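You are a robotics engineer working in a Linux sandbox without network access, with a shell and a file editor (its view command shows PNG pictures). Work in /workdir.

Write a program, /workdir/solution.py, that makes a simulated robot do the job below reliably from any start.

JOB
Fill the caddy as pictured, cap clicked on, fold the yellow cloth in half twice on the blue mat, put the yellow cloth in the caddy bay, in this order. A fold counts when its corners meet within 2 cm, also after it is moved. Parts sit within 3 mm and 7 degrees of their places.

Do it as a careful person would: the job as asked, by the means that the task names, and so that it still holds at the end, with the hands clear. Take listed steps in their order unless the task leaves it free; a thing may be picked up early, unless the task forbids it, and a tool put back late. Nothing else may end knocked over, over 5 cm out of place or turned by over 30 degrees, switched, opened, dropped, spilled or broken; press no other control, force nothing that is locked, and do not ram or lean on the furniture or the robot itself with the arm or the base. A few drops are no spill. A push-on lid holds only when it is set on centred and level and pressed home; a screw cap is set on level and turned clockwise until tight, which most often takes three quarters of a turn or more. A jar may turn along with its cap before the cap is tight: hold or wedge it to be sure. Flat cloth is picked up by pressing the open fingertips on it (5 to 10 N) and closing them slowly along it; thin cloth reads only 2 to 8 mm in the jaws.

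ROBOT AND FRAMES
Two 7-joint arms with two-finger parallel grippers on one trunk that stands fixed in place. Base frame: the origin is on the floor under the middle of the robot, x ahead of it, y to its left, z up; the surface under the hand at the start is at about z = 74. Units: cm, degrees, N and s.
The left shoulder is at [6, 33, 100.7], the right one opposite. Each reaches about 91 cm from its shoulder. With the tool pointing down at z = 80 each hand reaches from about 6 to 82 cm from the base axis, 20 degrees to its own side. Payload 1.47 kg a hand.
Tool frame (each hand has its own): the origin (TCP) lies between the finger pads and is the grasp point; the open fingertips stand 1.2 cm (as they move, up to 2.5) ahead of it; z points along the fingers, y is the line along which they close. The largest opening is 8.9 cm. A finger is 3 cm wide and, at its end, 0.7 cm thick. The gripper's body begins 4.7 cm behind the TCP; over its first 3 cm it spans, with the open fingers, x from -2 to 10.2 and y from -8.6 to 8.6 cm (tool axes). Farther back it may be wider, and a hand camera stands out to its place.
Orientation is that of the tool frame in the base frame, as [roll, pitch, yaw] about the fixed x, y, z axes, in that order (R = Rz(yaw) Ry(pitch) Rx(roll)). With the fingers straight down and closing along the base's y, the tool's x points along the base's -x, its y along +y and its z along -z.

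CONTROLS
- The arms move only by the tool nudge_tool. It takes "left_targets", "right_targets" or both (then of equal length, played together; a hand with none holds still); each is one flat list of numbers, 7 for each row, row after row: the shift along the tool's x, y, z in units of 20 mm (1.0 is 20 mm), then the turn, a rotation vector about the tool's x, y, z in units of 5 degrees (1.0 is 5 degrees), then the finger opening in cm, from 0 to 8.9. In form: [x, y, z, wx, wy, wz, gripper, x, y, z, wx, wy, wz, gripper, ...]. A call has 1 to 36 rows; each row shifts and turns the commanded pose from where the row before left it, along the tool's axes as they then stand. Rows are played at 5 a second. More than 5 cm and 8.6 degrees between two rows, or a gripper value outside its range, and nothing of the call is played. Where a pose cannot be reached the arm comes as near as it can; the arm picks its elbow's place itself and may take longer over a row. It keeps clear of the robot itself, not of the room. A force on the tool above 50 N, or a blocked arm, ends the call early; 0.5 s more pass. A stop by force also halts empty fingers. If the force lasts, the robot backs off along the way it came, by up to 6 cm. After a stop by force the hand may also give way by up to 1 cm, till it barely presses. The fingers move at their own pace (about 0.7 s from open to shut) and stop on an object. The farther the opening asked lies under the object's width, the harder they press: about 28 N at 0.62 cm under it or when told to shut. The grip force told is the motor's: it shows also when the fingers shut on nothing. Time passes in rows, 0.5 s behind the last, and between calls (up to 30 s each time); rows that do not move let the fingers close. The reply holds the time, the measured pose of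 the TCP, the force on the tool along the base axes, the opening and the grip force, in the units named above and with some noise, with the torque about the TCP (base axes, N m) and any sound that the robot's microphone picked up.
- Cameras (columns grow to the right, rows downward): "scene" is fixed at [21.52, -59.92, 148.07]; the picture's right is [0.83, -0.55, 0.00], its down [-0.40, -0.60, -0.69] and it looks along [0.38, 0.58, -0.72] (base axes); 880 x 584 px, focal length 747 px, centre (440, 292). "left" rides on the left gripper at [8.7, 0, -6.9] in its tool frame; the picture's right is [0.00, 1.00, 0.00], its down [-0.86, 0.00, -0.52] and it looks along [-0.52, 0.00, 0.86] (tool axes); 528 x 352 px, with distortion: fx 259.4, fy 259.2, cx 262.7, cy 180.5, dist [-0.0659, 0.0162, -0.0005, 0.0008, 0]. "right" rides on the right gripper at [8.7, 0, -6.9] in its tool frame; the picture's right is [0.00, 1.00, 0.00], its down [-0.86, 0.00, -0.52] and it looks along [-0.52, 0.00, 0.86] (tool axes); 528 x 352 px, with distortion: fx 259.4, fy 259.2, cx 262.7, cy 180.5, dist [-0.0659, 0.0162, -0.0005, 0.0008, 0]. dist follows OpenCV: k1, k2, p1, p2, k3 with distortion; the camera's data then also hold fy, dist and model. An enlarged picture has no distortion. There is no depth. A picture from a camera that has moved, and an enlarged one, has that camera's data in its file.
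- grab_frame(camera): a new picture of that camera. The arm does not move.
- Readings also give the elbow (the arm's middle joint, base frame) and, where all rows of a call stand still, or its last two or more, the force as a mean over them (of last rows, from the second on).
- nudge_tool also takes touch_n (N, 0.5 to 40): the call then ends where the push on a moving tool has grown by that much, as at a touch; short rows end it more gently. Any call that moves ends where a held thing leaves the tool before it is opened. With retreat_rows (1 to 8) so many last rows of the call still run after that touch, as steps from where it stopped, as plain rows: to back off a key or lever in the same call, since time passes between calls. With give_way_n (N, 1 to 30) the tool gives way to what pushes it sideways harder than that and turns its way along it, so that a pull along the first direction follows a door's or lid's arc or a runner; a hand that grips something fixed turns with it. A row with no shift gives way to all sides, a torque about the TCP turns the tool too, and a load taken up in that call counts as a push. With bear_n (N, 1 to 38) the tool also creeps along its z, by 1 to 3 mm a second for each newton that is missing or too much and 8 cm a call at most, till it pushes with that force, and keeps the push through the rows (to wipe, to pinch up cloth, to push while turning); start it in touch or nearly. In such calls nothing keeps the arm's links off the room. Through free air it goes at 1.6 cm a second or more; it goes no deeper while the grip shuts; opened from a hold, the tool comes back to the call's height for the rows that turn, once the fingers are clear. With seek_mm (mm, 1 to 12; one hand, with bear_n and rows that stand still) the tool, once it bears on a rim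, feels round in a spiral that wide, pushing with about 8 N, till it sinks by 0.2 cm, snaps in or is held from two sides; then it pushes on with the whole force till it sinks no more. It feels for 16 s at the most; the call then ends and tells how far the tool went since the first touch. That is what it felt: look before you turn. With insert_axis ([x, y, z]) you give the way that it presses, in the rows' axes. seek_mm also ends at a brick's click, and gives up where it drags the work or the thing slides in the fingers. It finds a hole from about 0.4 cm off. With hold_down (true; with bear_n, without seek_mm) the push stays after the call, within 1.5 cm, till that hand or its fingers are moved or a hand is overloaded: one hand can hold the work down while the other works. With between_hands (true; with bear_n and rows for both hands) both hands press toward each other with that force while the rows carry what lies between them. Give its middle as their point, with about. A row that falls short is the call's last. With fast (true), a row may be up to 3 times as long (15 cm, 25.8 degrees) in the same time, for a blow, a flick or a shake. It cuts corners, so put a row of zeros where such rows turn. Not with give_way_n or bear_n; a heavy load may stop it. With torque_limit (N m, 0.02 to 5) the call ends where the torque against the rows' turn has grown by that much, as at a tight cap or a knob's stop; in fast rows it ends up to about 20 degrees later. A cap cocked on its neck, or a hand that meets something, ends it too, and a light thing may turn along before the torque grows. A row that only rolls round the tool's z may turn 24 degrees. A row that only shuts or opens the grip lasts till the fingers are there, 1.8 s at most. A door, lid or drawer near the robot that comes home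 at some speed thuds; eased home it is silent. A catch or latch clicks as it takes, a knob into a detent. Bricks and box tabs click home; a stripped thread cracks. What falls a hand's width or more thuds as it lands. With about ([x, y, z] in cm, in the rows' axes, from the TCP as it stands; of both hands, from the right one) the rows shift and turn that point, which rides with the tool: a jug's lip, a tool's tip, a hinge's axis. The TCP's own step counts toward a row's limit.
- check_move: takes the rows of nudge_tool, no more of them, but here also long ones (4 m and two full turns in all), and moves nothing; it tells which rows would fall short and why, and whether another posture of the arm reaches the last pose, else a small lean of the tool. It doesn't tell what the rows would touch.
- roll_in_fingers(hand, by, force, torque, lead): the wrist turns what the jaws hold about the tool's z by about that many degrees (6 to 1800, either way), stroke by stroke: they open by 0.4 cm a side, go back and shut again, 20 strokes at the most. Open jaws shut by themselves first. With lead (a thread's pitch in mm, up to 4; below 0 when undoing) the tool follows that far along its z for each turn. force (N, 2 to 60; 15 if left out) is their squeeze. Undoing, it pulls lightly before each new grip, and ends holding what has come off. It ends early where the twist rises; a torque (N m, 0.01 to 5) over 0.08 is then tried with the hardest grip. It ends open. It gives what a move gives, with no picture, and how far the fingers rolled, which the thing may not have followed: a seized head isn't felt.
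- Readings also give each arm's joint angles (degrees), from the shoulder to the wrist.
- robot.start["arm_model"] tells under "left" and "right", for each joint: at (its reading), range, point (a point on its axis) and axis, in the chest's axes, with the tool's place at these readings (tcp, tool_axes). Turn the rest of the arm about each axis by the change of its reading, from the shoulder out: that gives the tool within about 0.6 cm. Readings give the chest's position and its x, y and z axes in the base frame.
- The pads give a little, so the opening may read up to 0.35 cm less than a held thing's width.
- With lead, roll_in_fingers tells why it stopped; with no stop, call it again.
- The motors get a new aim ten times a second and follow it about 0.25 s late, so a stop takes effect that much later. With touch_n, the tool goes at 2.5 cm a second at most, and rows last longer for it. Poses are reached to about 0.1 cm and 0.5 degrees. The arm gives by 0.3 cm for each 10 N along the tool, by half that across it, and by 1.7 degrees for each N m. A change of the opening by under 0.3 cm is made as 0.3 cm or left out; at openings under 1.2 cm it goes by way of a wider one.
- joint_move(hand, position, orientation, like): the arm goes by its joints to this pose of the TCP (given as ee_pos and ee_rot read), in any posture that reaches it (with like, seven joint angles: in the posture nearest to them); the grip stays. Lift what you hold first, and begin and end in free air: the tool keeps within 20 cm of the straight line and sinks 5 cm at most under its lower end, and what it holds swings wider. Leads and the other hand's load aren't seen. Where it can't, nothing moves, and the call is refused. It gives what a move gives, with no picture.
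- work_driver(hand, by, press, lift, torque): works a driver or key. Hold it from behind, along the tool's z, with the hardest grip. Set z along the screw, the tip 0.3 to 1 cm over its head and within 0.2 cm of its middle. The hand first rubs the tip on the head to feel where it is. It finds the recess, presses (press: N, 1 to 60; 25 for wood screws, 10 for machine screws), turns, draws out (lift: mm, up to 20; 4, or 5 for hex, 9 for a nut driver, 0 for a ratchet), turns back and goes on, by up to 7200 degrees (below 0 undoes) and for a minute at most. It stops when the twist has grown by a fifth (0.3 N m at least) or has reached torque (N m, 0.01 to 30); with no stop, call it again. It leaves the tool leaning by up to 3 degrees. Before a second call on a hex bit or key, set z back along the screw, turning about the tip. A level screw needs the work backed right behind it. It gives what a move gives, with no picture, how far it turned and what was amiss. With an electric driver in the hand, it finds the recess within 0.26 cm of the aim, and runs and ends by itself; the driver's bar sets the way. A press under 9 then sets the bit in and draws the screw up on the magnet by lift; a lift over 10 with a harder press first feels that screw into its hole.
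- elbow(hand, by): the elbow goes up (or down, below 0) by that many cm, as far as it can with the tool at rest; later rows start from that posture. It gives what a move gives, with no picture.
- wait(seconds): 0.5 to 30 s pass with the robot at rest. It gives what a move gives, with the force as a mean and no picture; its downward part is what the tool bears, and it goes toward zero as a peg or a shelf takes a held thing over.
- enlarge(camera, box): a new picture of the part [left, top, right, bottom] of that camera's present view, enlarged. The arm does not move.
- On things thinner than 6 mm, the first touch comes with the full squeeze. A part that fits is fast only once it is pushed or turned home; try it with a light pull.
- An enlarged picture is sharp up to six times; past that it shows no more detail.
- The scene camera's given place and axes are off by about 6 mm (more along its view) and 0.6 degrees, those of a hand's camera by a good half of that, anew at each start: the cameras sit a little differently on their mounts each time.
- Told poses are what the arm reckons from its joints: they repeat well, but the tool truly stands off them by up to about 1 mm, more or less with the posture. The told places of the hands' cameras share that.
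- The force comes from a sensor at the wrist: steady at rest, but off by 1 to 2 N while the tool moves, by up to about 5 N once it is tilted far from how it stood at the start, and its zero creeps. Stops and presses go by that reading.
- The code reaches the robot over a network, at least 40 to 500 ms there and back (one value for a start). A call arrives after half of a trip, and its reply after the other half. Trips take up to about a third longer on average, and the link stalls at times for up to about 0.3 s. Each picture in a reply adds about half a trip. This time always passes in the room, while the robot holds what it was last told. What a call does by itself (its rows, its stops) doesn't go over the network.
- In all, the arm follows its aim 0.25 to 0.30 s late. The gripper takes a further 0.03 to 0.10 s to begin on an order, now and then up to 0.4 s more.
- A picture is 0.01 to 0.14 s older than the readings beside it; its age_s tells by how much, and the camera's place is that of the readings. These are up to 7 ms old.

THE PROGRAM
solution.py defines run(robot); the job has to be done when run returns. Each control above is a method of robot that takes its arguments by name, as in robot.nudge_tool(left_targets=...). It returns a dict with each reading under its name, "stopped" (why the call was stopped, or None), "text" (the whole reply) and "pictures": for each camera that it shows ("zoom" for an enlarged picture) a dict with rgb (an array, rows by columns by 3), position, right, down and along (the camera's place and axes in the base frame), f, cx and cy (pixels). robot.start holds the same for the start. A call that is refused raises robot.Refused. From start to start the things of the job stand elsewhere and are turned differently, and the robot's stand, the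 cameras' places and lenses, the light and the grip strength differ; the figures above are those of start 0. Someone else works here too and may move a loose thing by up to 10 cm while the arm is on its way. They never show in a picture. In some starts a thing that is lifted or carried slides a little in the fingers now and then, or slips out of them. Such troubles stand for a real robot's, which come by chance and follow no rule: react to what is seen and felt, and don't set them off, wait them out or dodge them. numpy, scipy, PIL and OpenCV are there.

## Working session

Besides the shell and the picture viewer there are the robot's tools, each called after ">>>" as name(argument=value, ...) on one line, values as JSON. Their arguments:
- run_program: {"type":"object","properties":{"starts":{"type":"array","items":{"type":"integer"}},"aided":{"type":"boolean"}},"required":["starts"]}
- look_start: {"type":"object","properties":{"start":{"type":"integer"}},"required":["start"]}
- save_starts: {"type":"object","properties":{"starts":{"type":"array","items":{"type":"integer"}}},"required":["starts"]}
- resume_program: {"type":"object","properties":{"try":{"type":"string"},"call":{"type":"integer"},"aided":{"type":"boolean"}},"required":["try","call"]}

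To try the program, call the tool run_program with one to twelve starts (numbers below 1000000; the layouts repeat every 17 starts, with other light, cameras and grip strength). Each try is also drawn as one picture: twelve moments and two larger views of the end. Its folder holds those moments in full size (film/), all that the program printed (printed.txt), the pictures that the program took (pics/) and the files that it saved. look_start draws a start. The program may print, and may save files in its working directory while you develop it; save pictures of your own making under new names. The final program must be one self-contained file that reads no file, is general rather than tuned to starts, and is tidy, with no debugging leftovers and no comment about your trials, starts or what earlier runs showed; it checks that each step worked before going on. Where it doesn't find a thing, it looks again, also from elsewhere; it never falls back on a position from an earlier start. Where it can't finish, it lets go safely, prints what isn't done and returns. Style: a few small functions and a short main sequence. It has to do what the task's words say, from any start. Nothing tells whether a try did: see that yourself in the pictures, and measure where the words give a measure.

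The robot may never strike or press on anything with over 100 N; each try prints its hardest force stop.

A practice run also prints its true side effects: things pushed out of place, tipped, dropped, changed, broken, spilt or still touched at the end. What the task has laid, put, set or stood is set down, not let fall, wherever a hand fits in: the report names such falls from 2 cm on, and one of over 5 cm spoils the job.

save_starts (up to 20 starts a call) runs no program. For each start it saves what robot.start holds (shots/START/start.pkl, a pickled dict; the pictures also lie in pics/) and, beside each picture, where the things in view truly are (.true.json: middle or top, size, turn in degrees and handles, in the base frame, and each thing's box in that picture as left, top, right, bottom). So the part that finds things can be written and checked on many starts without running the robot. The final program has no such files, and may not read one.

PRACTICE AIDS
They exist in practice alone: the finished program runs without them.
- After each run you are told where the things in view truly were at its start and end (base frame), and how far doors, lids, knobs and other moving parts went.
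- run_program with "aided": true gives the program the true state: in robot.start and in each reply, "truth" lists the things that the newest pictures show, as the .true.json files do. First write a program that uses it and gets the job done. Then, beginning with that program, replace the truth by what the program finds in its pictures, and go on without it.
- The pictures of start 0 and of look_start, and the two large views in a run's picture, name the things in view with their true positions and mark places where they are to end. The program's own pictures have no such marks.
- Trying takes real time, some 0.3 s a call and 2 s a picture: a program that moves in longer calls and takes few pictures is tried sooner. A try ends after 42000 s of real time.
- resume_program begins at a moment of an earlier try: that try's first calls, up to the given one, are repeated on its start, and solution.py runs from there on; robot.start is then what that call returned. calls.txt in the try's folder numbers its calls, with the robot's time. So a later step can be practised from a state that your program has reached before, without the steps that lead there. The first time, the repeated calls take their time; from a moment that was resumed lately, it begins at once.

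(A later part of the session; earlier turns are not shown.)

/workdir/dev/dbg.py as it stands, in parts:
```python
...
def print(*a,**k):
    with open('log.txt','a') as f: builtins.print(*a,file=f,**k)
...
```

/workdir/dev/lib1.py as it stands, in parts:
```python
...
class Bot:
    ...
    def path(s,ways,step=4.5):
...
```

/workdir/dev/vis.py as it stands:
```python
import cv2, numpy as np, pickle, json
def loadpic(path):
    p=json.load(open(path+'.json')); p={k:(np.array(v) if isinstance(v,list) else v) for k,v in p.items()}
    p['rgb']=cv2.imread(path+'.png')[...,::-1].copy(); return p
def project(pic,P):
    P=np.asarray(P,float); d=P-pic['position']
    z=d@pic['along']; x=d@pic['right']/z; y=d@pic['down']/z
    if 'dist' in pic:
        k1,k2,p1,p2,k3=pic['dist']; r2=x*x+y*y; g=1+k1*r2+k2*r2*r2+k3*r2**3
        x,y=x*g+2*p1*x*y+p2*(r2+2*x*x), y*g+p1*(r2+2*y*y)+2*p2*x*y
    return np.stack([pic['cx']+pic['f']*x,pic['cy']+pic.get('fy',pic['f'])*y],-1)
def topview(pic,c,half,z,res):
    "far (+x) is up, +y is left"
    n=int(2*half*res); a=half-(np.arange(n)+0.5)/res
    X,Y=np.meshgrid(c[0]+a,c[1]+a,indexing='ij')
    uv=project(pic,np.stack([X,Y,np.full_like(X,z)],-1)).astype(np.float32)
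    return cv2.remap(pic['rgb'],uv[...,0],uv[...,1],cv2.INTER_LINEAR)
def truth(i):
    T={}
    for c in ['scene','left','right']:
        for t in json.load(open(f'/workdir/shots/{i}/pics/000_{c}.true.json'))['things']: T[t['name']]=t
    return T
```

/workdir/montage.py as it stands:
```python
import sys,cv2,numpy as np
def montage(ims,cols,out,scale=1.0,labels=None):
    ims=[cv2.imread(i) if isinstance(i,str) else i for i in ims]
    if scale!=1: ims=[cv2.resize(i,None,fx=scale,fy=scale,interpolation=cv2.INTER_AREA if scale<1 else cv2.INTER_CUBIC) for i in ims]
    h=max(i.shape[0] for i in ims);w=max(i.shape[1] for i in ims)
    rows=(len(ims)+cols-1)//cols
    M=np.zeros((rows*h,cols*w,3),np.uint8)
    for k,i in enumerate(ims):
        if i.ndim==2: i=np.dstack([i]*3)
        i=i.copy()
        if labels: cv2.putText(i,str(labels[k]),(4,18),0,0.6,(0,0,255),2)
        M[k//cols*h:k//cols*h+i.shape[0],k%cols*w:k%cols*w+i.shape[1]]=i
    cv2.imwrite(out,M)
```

View /workdir/runs/061_start117/film.png

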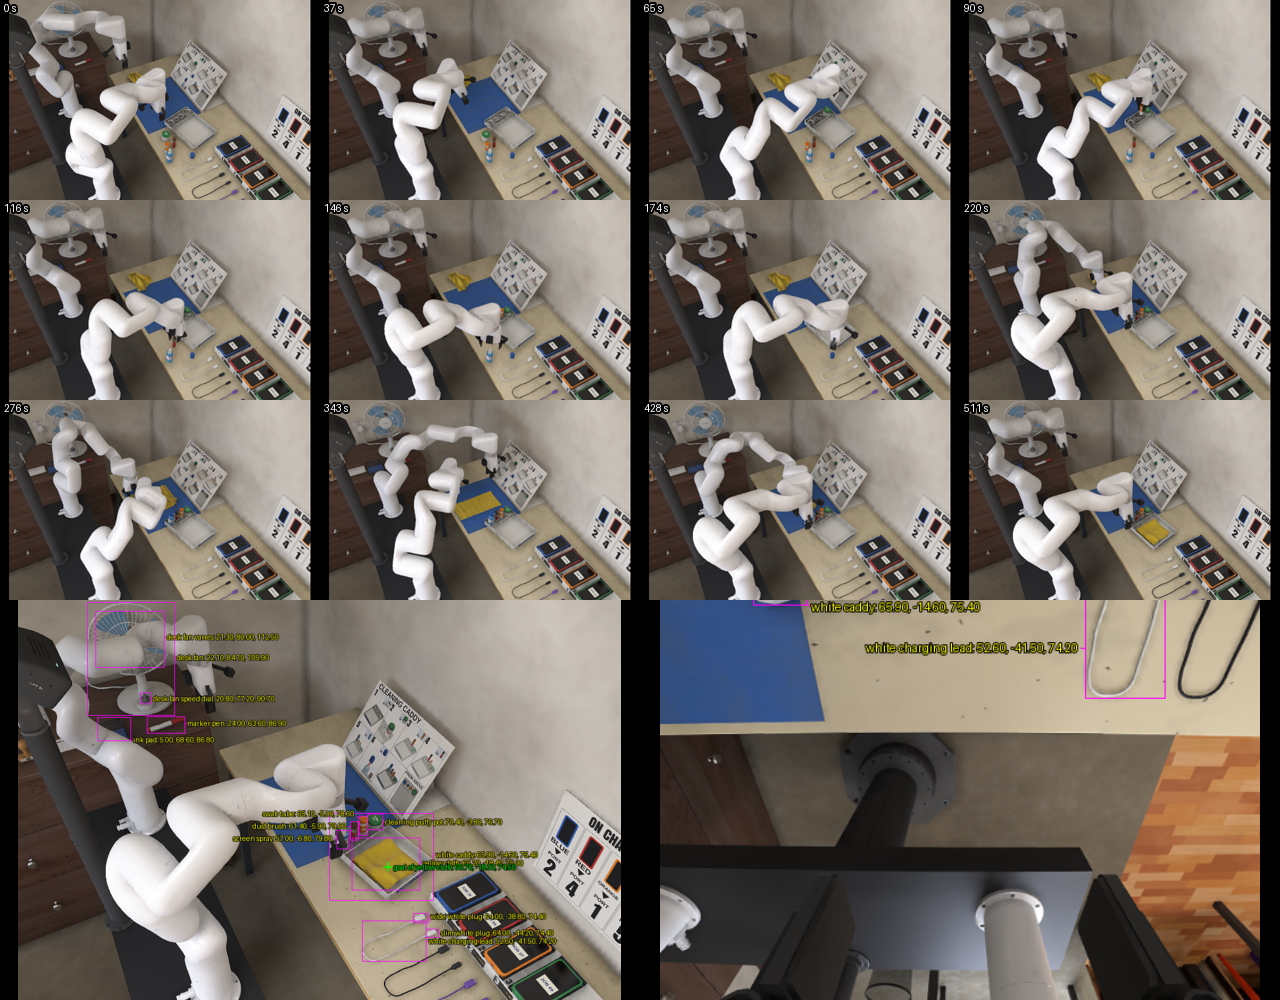

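View /workdir/runs/061_start124/film.png

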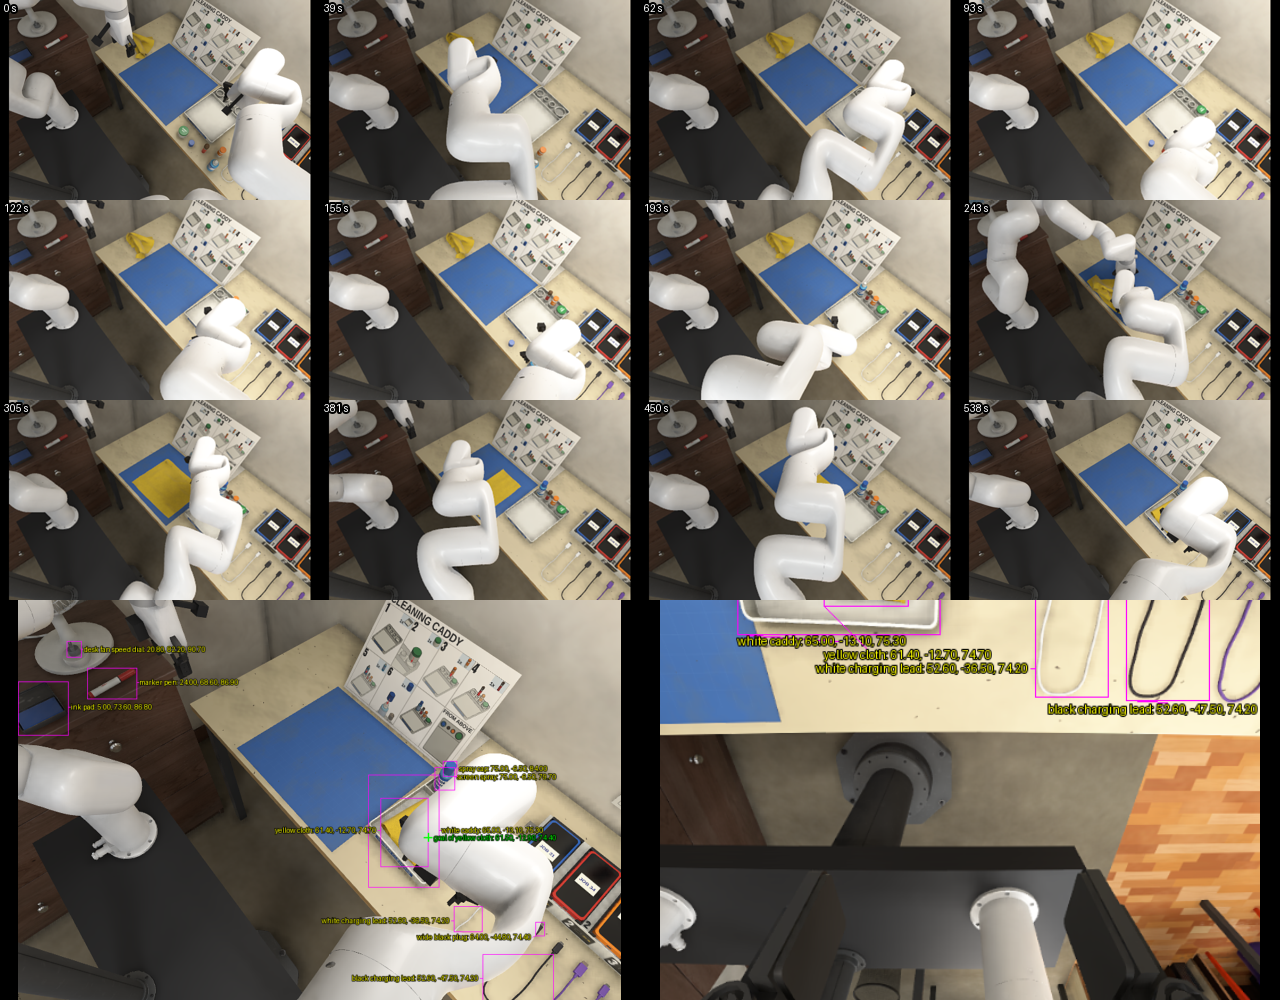

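```bash
cd /workdir && cmp solution.py tmp/final_2.py && echo "solution.py is the version that was run"; sed -n 1,6p runs/061_start114/calls.txt | cut -c1-260; echo ...; for k in $(seq 113 124); do echo "== $k joint_moves $(grep -c joint_move runs/061_start$k/calls.txt) zooms $(ls runs/061_start$k/pics/*zoom.png | wc -l)"; grep -iE 'stop|slip|left the|heard|block' runs/061_start$k/calls.txt | cut -c1-200 | head -8; done; ls runs/061_start114; cat dev/story.py
python3 - <<'E'
import sys,glob; sys.path.insert(0,'/workdir/dev'); sys.path.insert(0,'/workdir')
import cv2
from montage import montage
ims=[];names=[]
for k in range(113,125):
    fs=sorted([f for f in glob.glob(f'/workdir/runs/061_start{k}/pics/*.png') if f.endswith(('left.png','right.png'))],key=lambda f:int(f.split('/')[-1].split('_')[0]))
    ims.append(cv2.imread(fs[-1])); names.append(f'{k}.'+fs[-1].split('/')[-1][:3])
montage(ims,3,'/workdir/tmp/m.png',1,names)
E
```

```text
solution.py is the version that was run
1 3.4 s joint_move
2 7.3 s joint_move
3 9.1 s nudge_tool
4 9.3 s grab_frame
5 11.1 s nudge_tool
6 11.3 s grab_frame
...
== 113 joint_moves 11 zooms 12
== 114 joint_moves 12 zooms 4
== 115 joint_moves 10 zooms 4
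== 116 joint_moves 9 zooms 4
== 117 joint_moves 7 zooms 4
== 118 joint_moves 8 zooms 4
== 119 joint_moves 9 zooms 4
== 120 joint_moves 10 zooms 4
== 121 joint_moves 7 zooms 4
== 122 joint_moves 9 zooms 6
== 123 joint_moves 7 zooms 4
== 124 joint_moves 9 zooms 4
calls.txt
film
film.png
pics
printed.txt
solution.py
import sys,glob,re; sys.path.insert(0,'/workdir'); sys.path.insert(0,'/workdir/dev')
from vis import *
from montage import montage
# story.py run:start:first:last ... : top views of the hand pictures
ims=[];lab=[];px=170;half=26;R=px/half/2
for a in sys.argv[1:]:
    run,s,first,last=a.split(':'); d=f'/workdir/runs/{run}_start{s}'
    fs=[f for f in sorted(glob.glob(d+'/pics/*.png')) if f.endswith(('left.png','right.png'))]; n=[int(f.split('/')[-1].split('_')[0]) for f in fs]
    for i,f in enumerate(fs):
        if not int(first)<=n[i]<=int(last) or i+1<len(n) and n[i+1]-n[i]<=2: continue
        p=loadpic(f[:-4]); r=p['along']-0.2*p['down']; c=p['position']+r*(74-p['position'][2])/r[2]
        ims.append(topview(p,c,half,74.2,R)[:px,:px,::-1].copy()); lab.append(f'{s}.{n[i]}')
montage(ims,8,'/workdir/tmp/m.png',1,lab)
```

View /workdir/tmp/m.png

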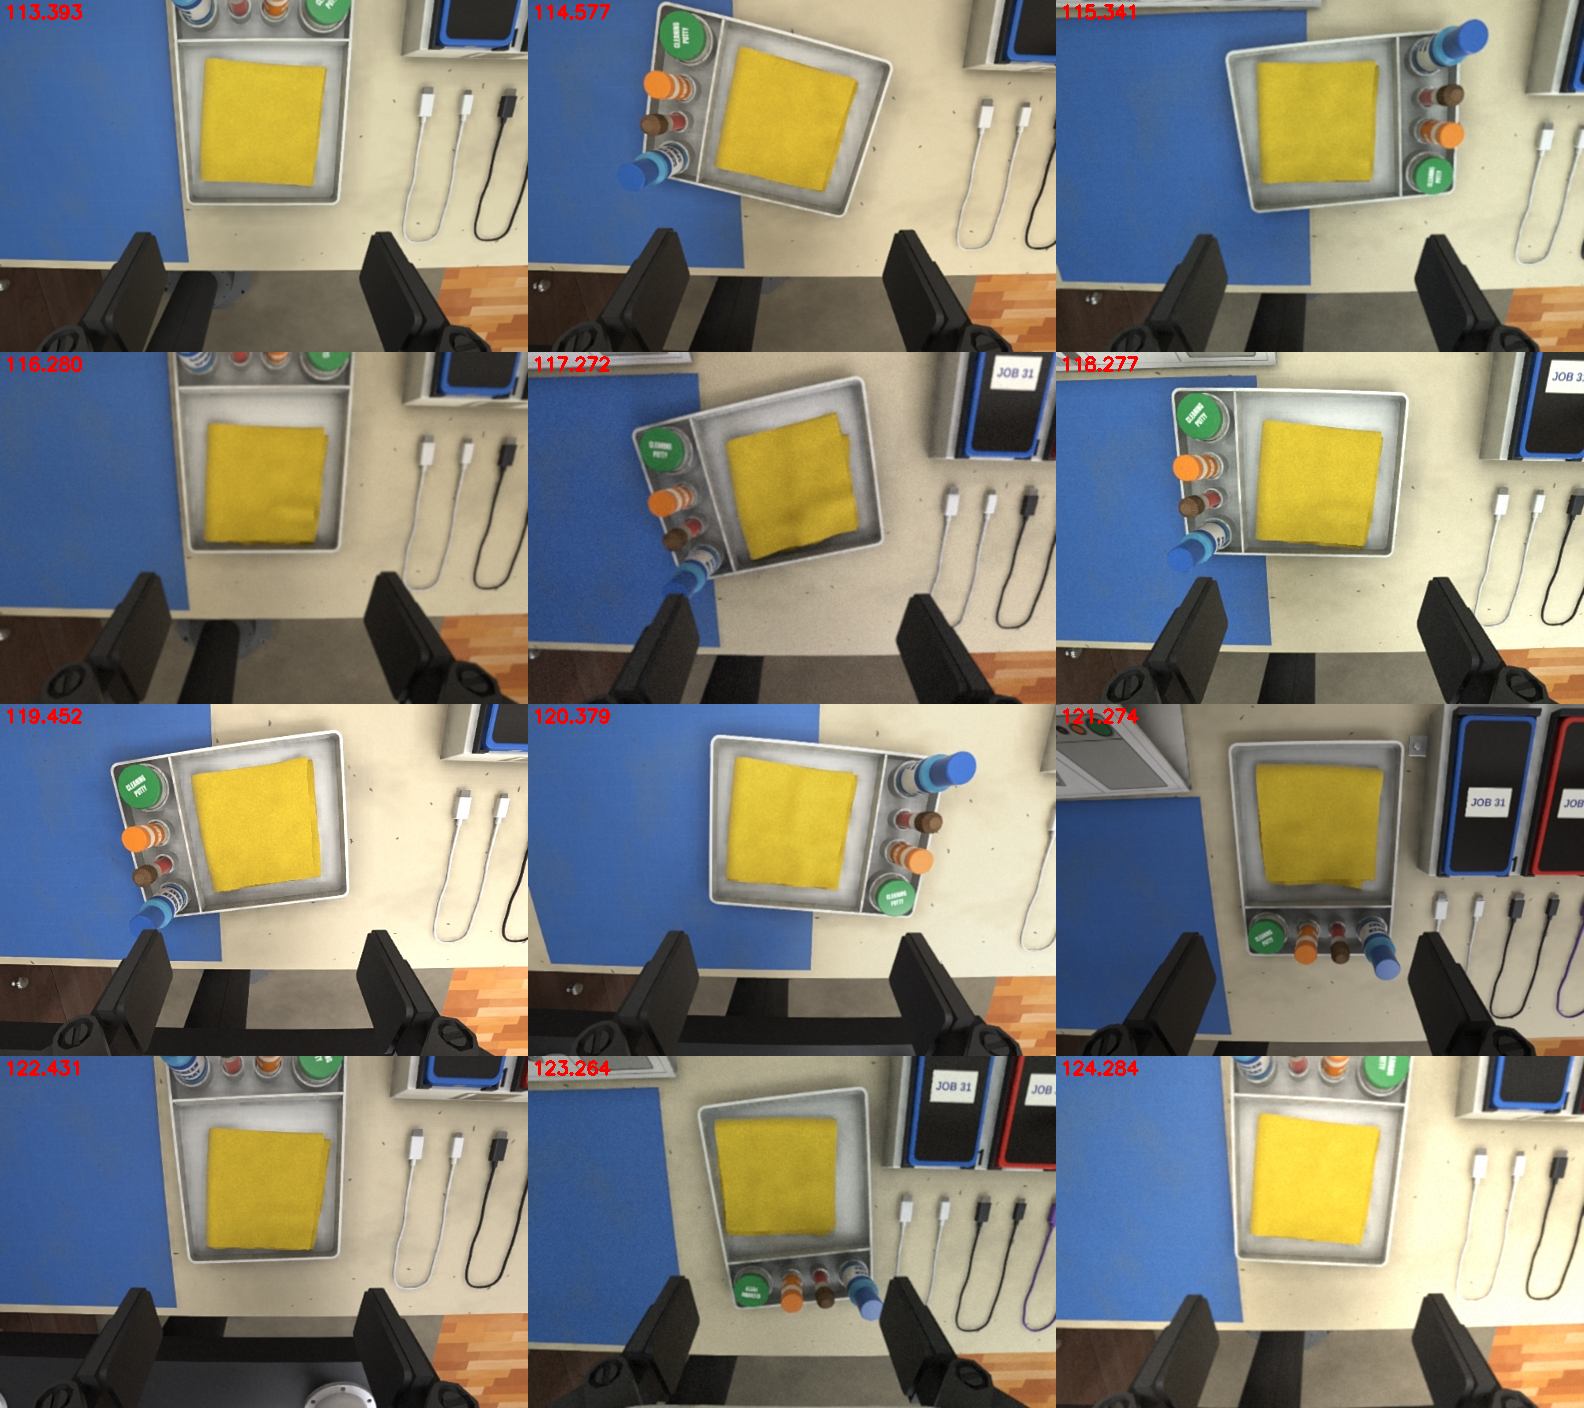

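```bash
cd /workdir && python3 - <<'E'
import glob,cv2,numpy as np,json,sys
sys.path.insert(0,'/workdir/dev'); sys.path.insert(0,'/workdir')
for k in range(113,125):
    L=[l.split() for l in open(f'runs/061_start{k}/calls.txt')]
    jm=[(int(l[0]),round(float(l[1]))) for l in L if l[3]=='joint_move']
    en=[(int(l[0]),round(float(l[1]))) for l in L if l[3]=='enlarge']
    cm=[(int(l[0]),round(float(l[1]))) for l in L if l[3]=='check_move']
    left=[int(f.split('/')[-1].split('_')[0]) for f in sorted(glob.glob(f'runs/061_start{k}/pics/*left.png'))]
    print(k,'joint',jm[2:6],'first check',cm[:1],'enl',en[:1],'first left pics',left[:3])
E
python3 dev/story.py 061:114:90:600 061:119:90:460; cp tmp/m.png tmp/m1.png; python3 dev/story.py 061:113:90:400 061:122:90:440 061:120:90:380 061:115:90:350; cp tmp/m.png tmp/m2.png
```

```text
113 joint [(104, 223), (112, 240), (188, 432), (205, 449)] first check [(115, 245)] enl [(192, 435)] first left pics [0, 132]
114 joint [(106, 224), (120, 255), (182, 406), (302, 689)] first check [(109, 228)] enl [(452, 1041)] first left pics [0, 125]
115 joint [(62, 126), (82, 175), (104, 233), (158, 346)] first check [(169, 367)] enl [(231, 514)] first left pics [0, 193]
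116 joint [(122, 271), (156, 355), (169, 391), (176, 400)] first check [(125, 275)] enl [(173, 395)] first left pics [0, 143]
117 joint [(114, 232), (160, 348), (187, 406), (195, 422)] first check [(117, 236)] enl [(164, 352)] first left pics [0, 134]
118 joint [(113, 232), (121, 250), (167, 358), (174, 368)] first check [(124, 254)] enl [(171, 362)] first left pics [0, 142]
119 joint [(102, 226), (110, 242), (142, 316), (217, 486)] first check [(113, 246)] enl [(341, 764)] first left pics [0, 131]
120 joint [(103, 203), (111, 219), (160, 332), (185, 393)] first check [(114, 222)] enl [(267, 575)] first left pics [0, 131]
121 joint [(109, 226), (117, 245), (163, 368), (170, 379)] first check [(120, 249)] enl [(167, 372)] first left pics [0, 138]
122 joint [(110, 223), (140, 293), (145, 302), (233, 491)] first check [(113, 227)] enl [(161, 335)] first left pics [0, 130]
123 joint [(107, 199), (137, 268), (154, 308), (161, 316)] first check [(110, 202)] enl [(158, 312)] first left pics [0, 126]
124 joint [(104, 220), (112, 237), (173, 383), (180, 392)] first check [(115, 240)] enl [(177, 387)] first left pics [0, 130]
```

View /workdir/tmp/m1.png

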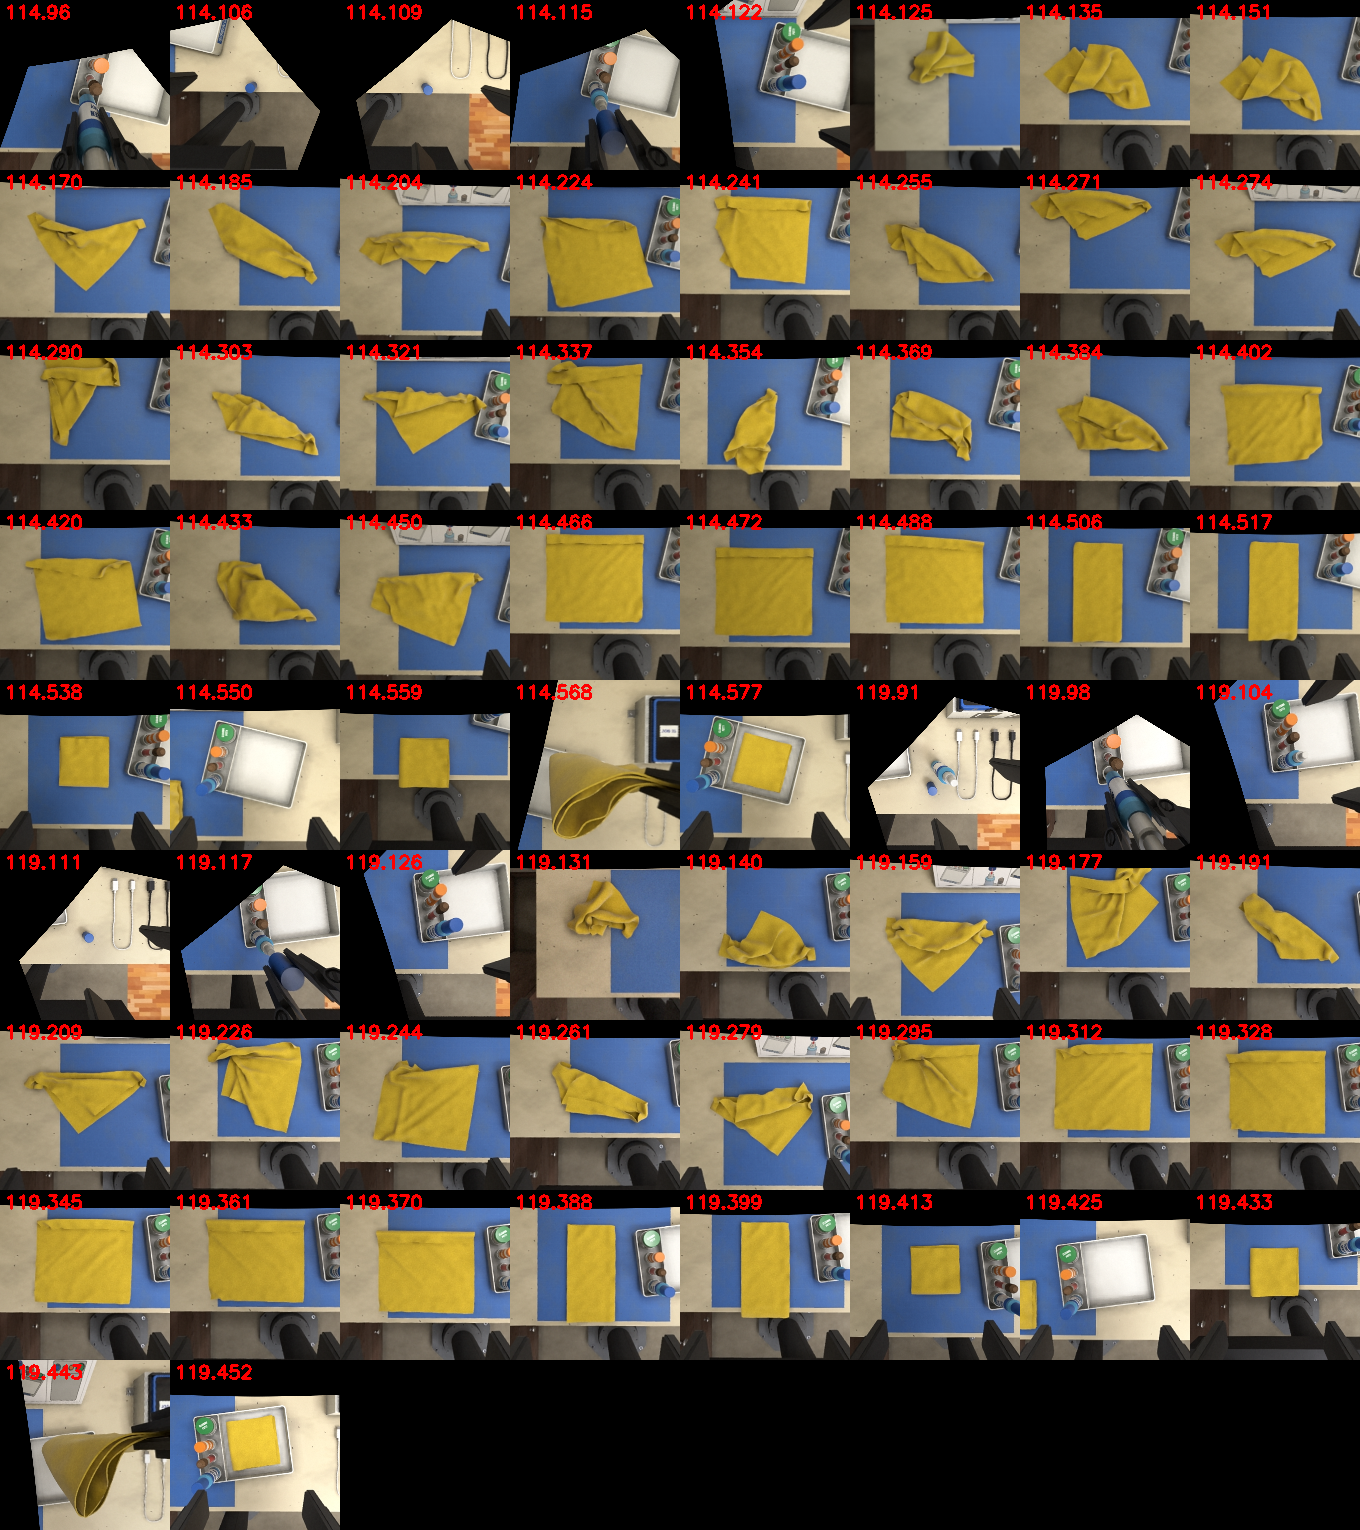

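View /workdir/tmp/m2.png

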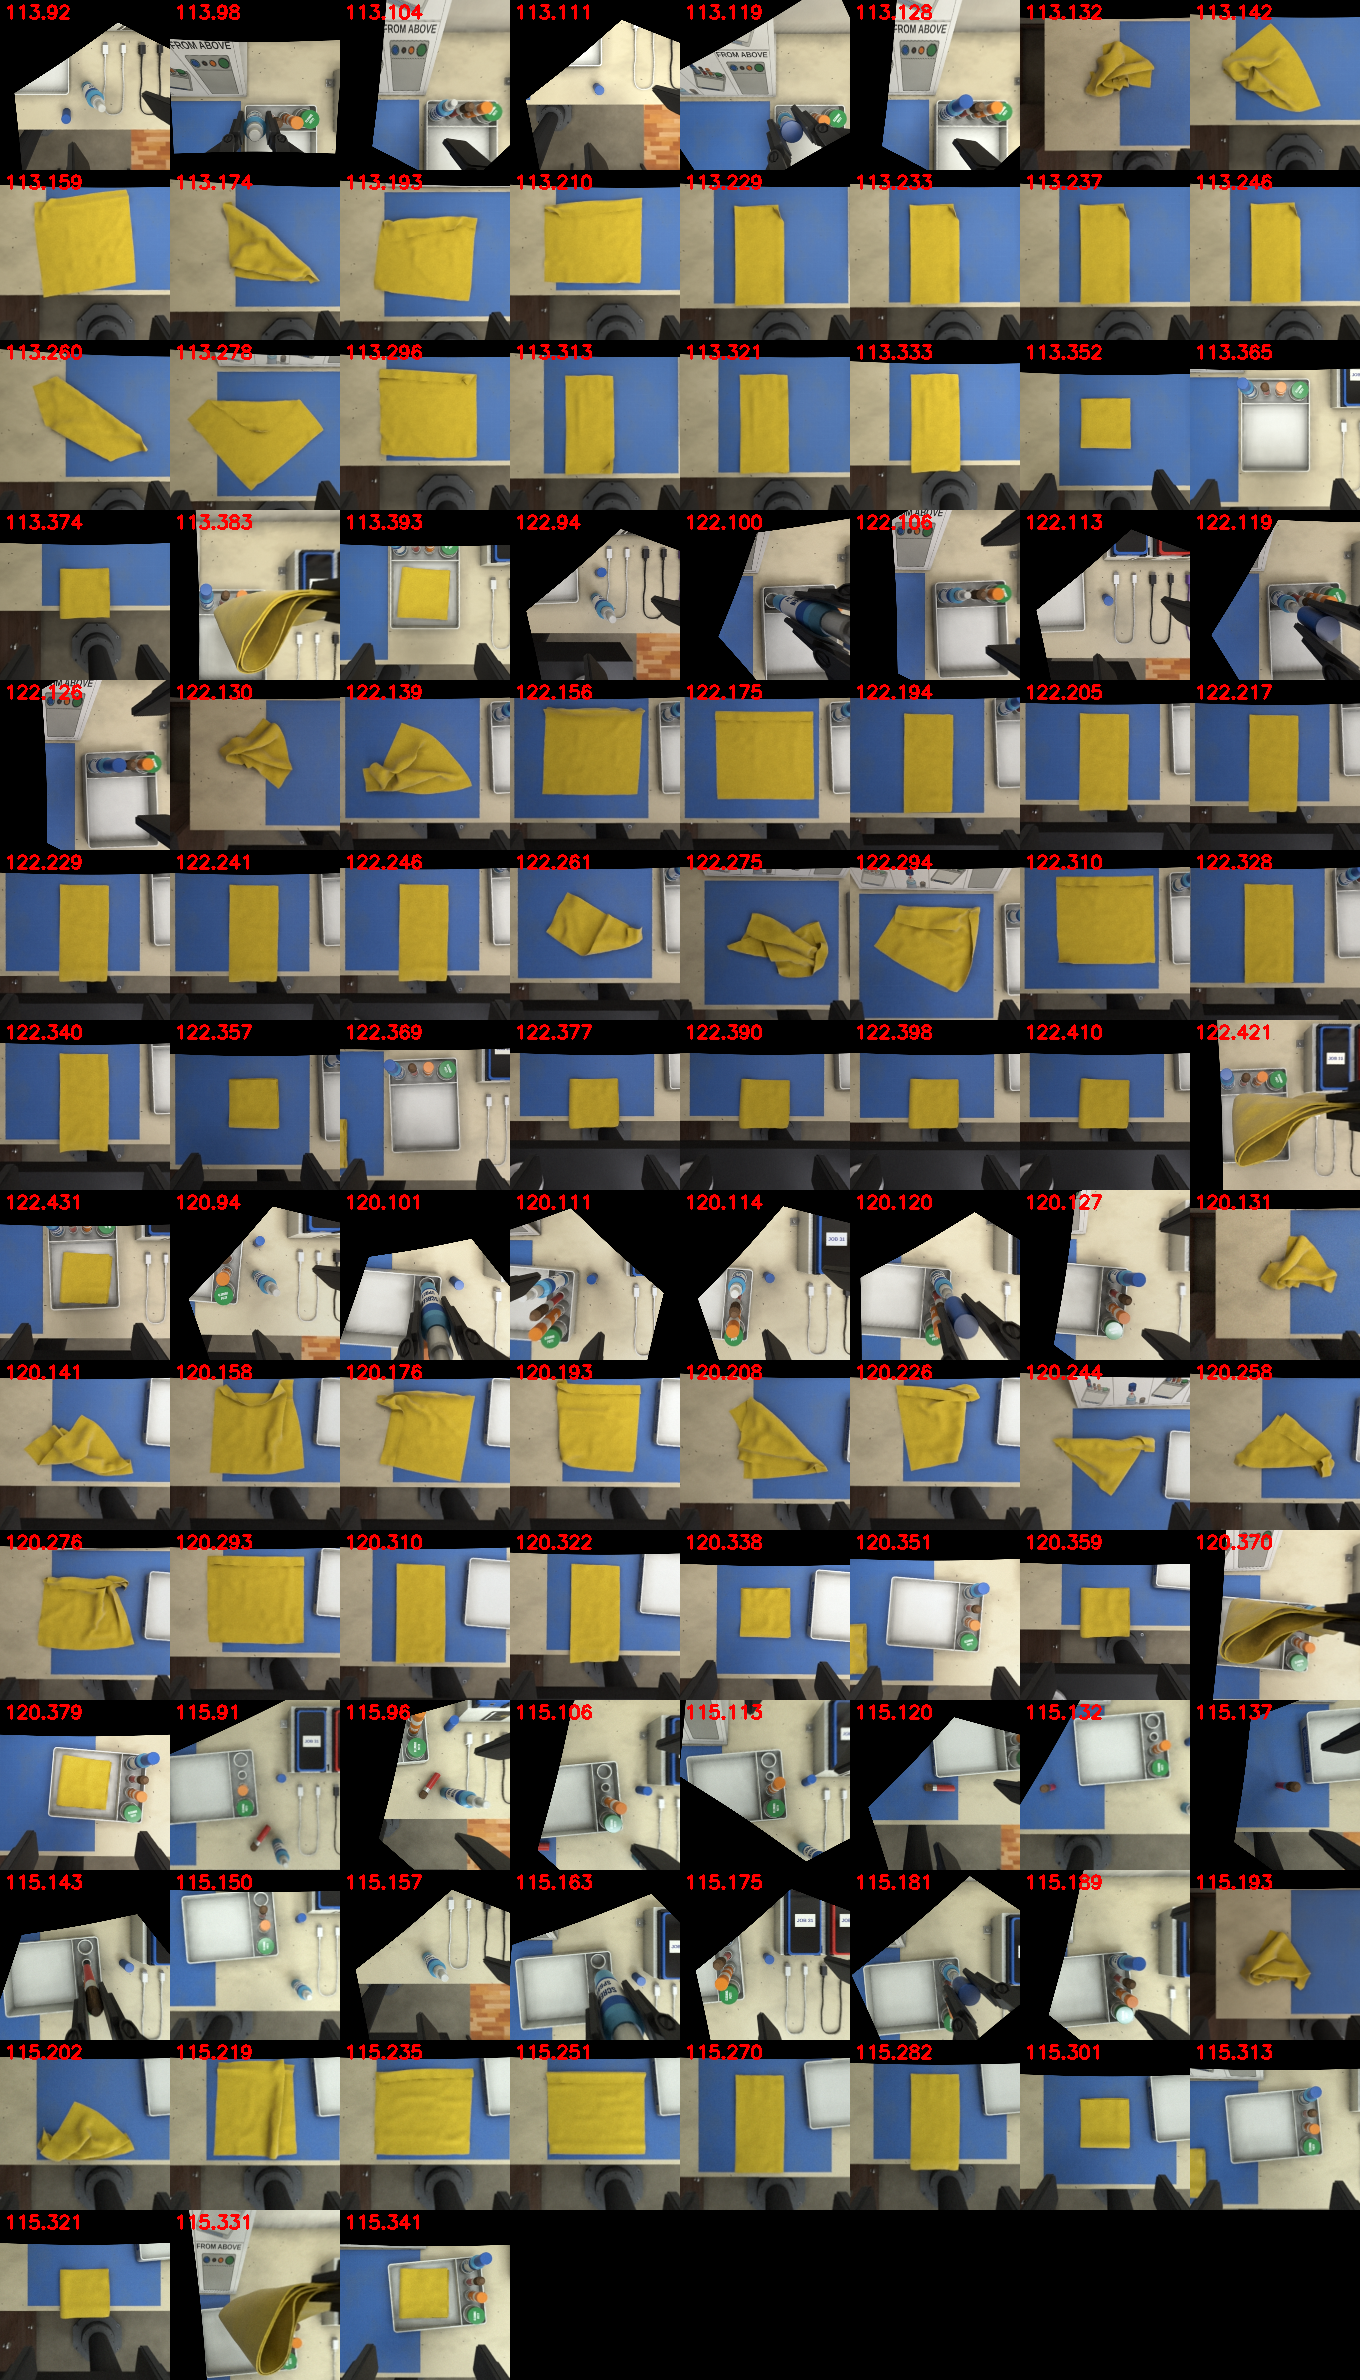

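```bash
cd /workdir && python3 - <<'E'
import sys,glob; sys.path.insert(0,'/workdir/dev'); sys.path.insert(0,'/workdir')
import cv2
from montage import montage
ims=[];names=[]
for k,a,b in ((115,46,100),(116,24,140)):
    for f in sorted(glob.glob(f'/workdir/runs/061_start{k}/pics/*right.png')):
        n=int(f.split('/')[-1].split('_')[0])
        if a<=n<=b: ims.append(cv2.resize(cv2.imread(f),(210,140),interpolation=cv2.INTER_AREA)); names.append(f'{k}.{n}')
montage(ims,7,'/workdir/tmp/m.png',1,names); print(len(ims))
E
sed -n 50,84p runs/061_start115/calls.txt | tr '\n' ';'; echo; grep -nE "open\(|import os|truth|print\(|start [0-9]|trial|TODO" solution.py
```

```text
46
50 102.7 s grab_frame;51 106.0 s nudge_tool;52 106.2 s grab_frame;53 109.5 s nudge_tool;54 109.7 s grab_frame;55 113.1 s nudge_tool;56 113.3 s grab_frame;57 117.1 s nudge_tool;58 119.2 s nudge_tool;59 120.7 s nudge_tool;60 122.1 s nudge_tool;61 124.0 s nudge_tool;62 125.8 s joint_move;63 128.8 s nudge_tool;64 129.0 s grab_frame;65 134.2 s nudge_tool;66 134.4 s grab_frame;67 137.6 s nudge_tool;68 137.8 s grab_frame;69 143.0 s nudge_tool;70 143.2 s grab_frame;71 147.8 s nudge_tool;72 147.9 s grab_frame;73 151.2 s nudge_tool;74 151.4 s grab_frame;75 154.8 s nudge_tool;76 155.0 s grab_frame;77 159.2 s nudge_tool;78 163.6 s nudge_tool;79 164.9 s nudge_tool;80 169.7 s nudge_tool;81 171.6 s nudge_tool;82 174.6 s joint_move;83 178.3 s nudge_tool;84 178.5 s grab_frame;
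1558:        print(f"Not done: {'; '.join(undone)} ({trouble})")
1562:        print(f"The hands may not be clear ({trouble})")
```

View /workdir/tmp/m.png

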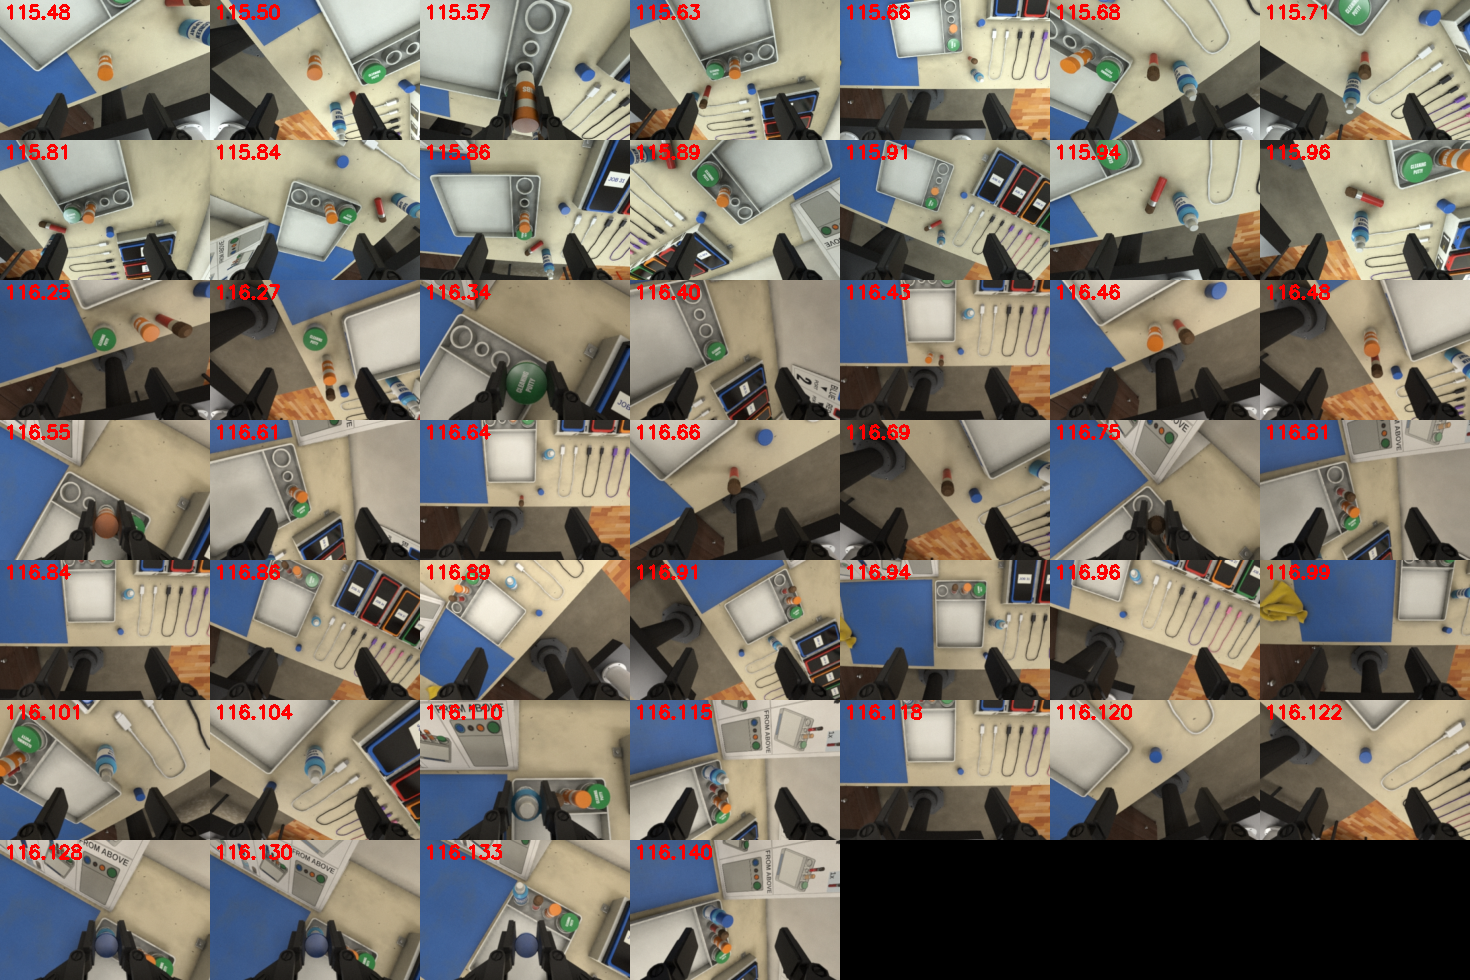

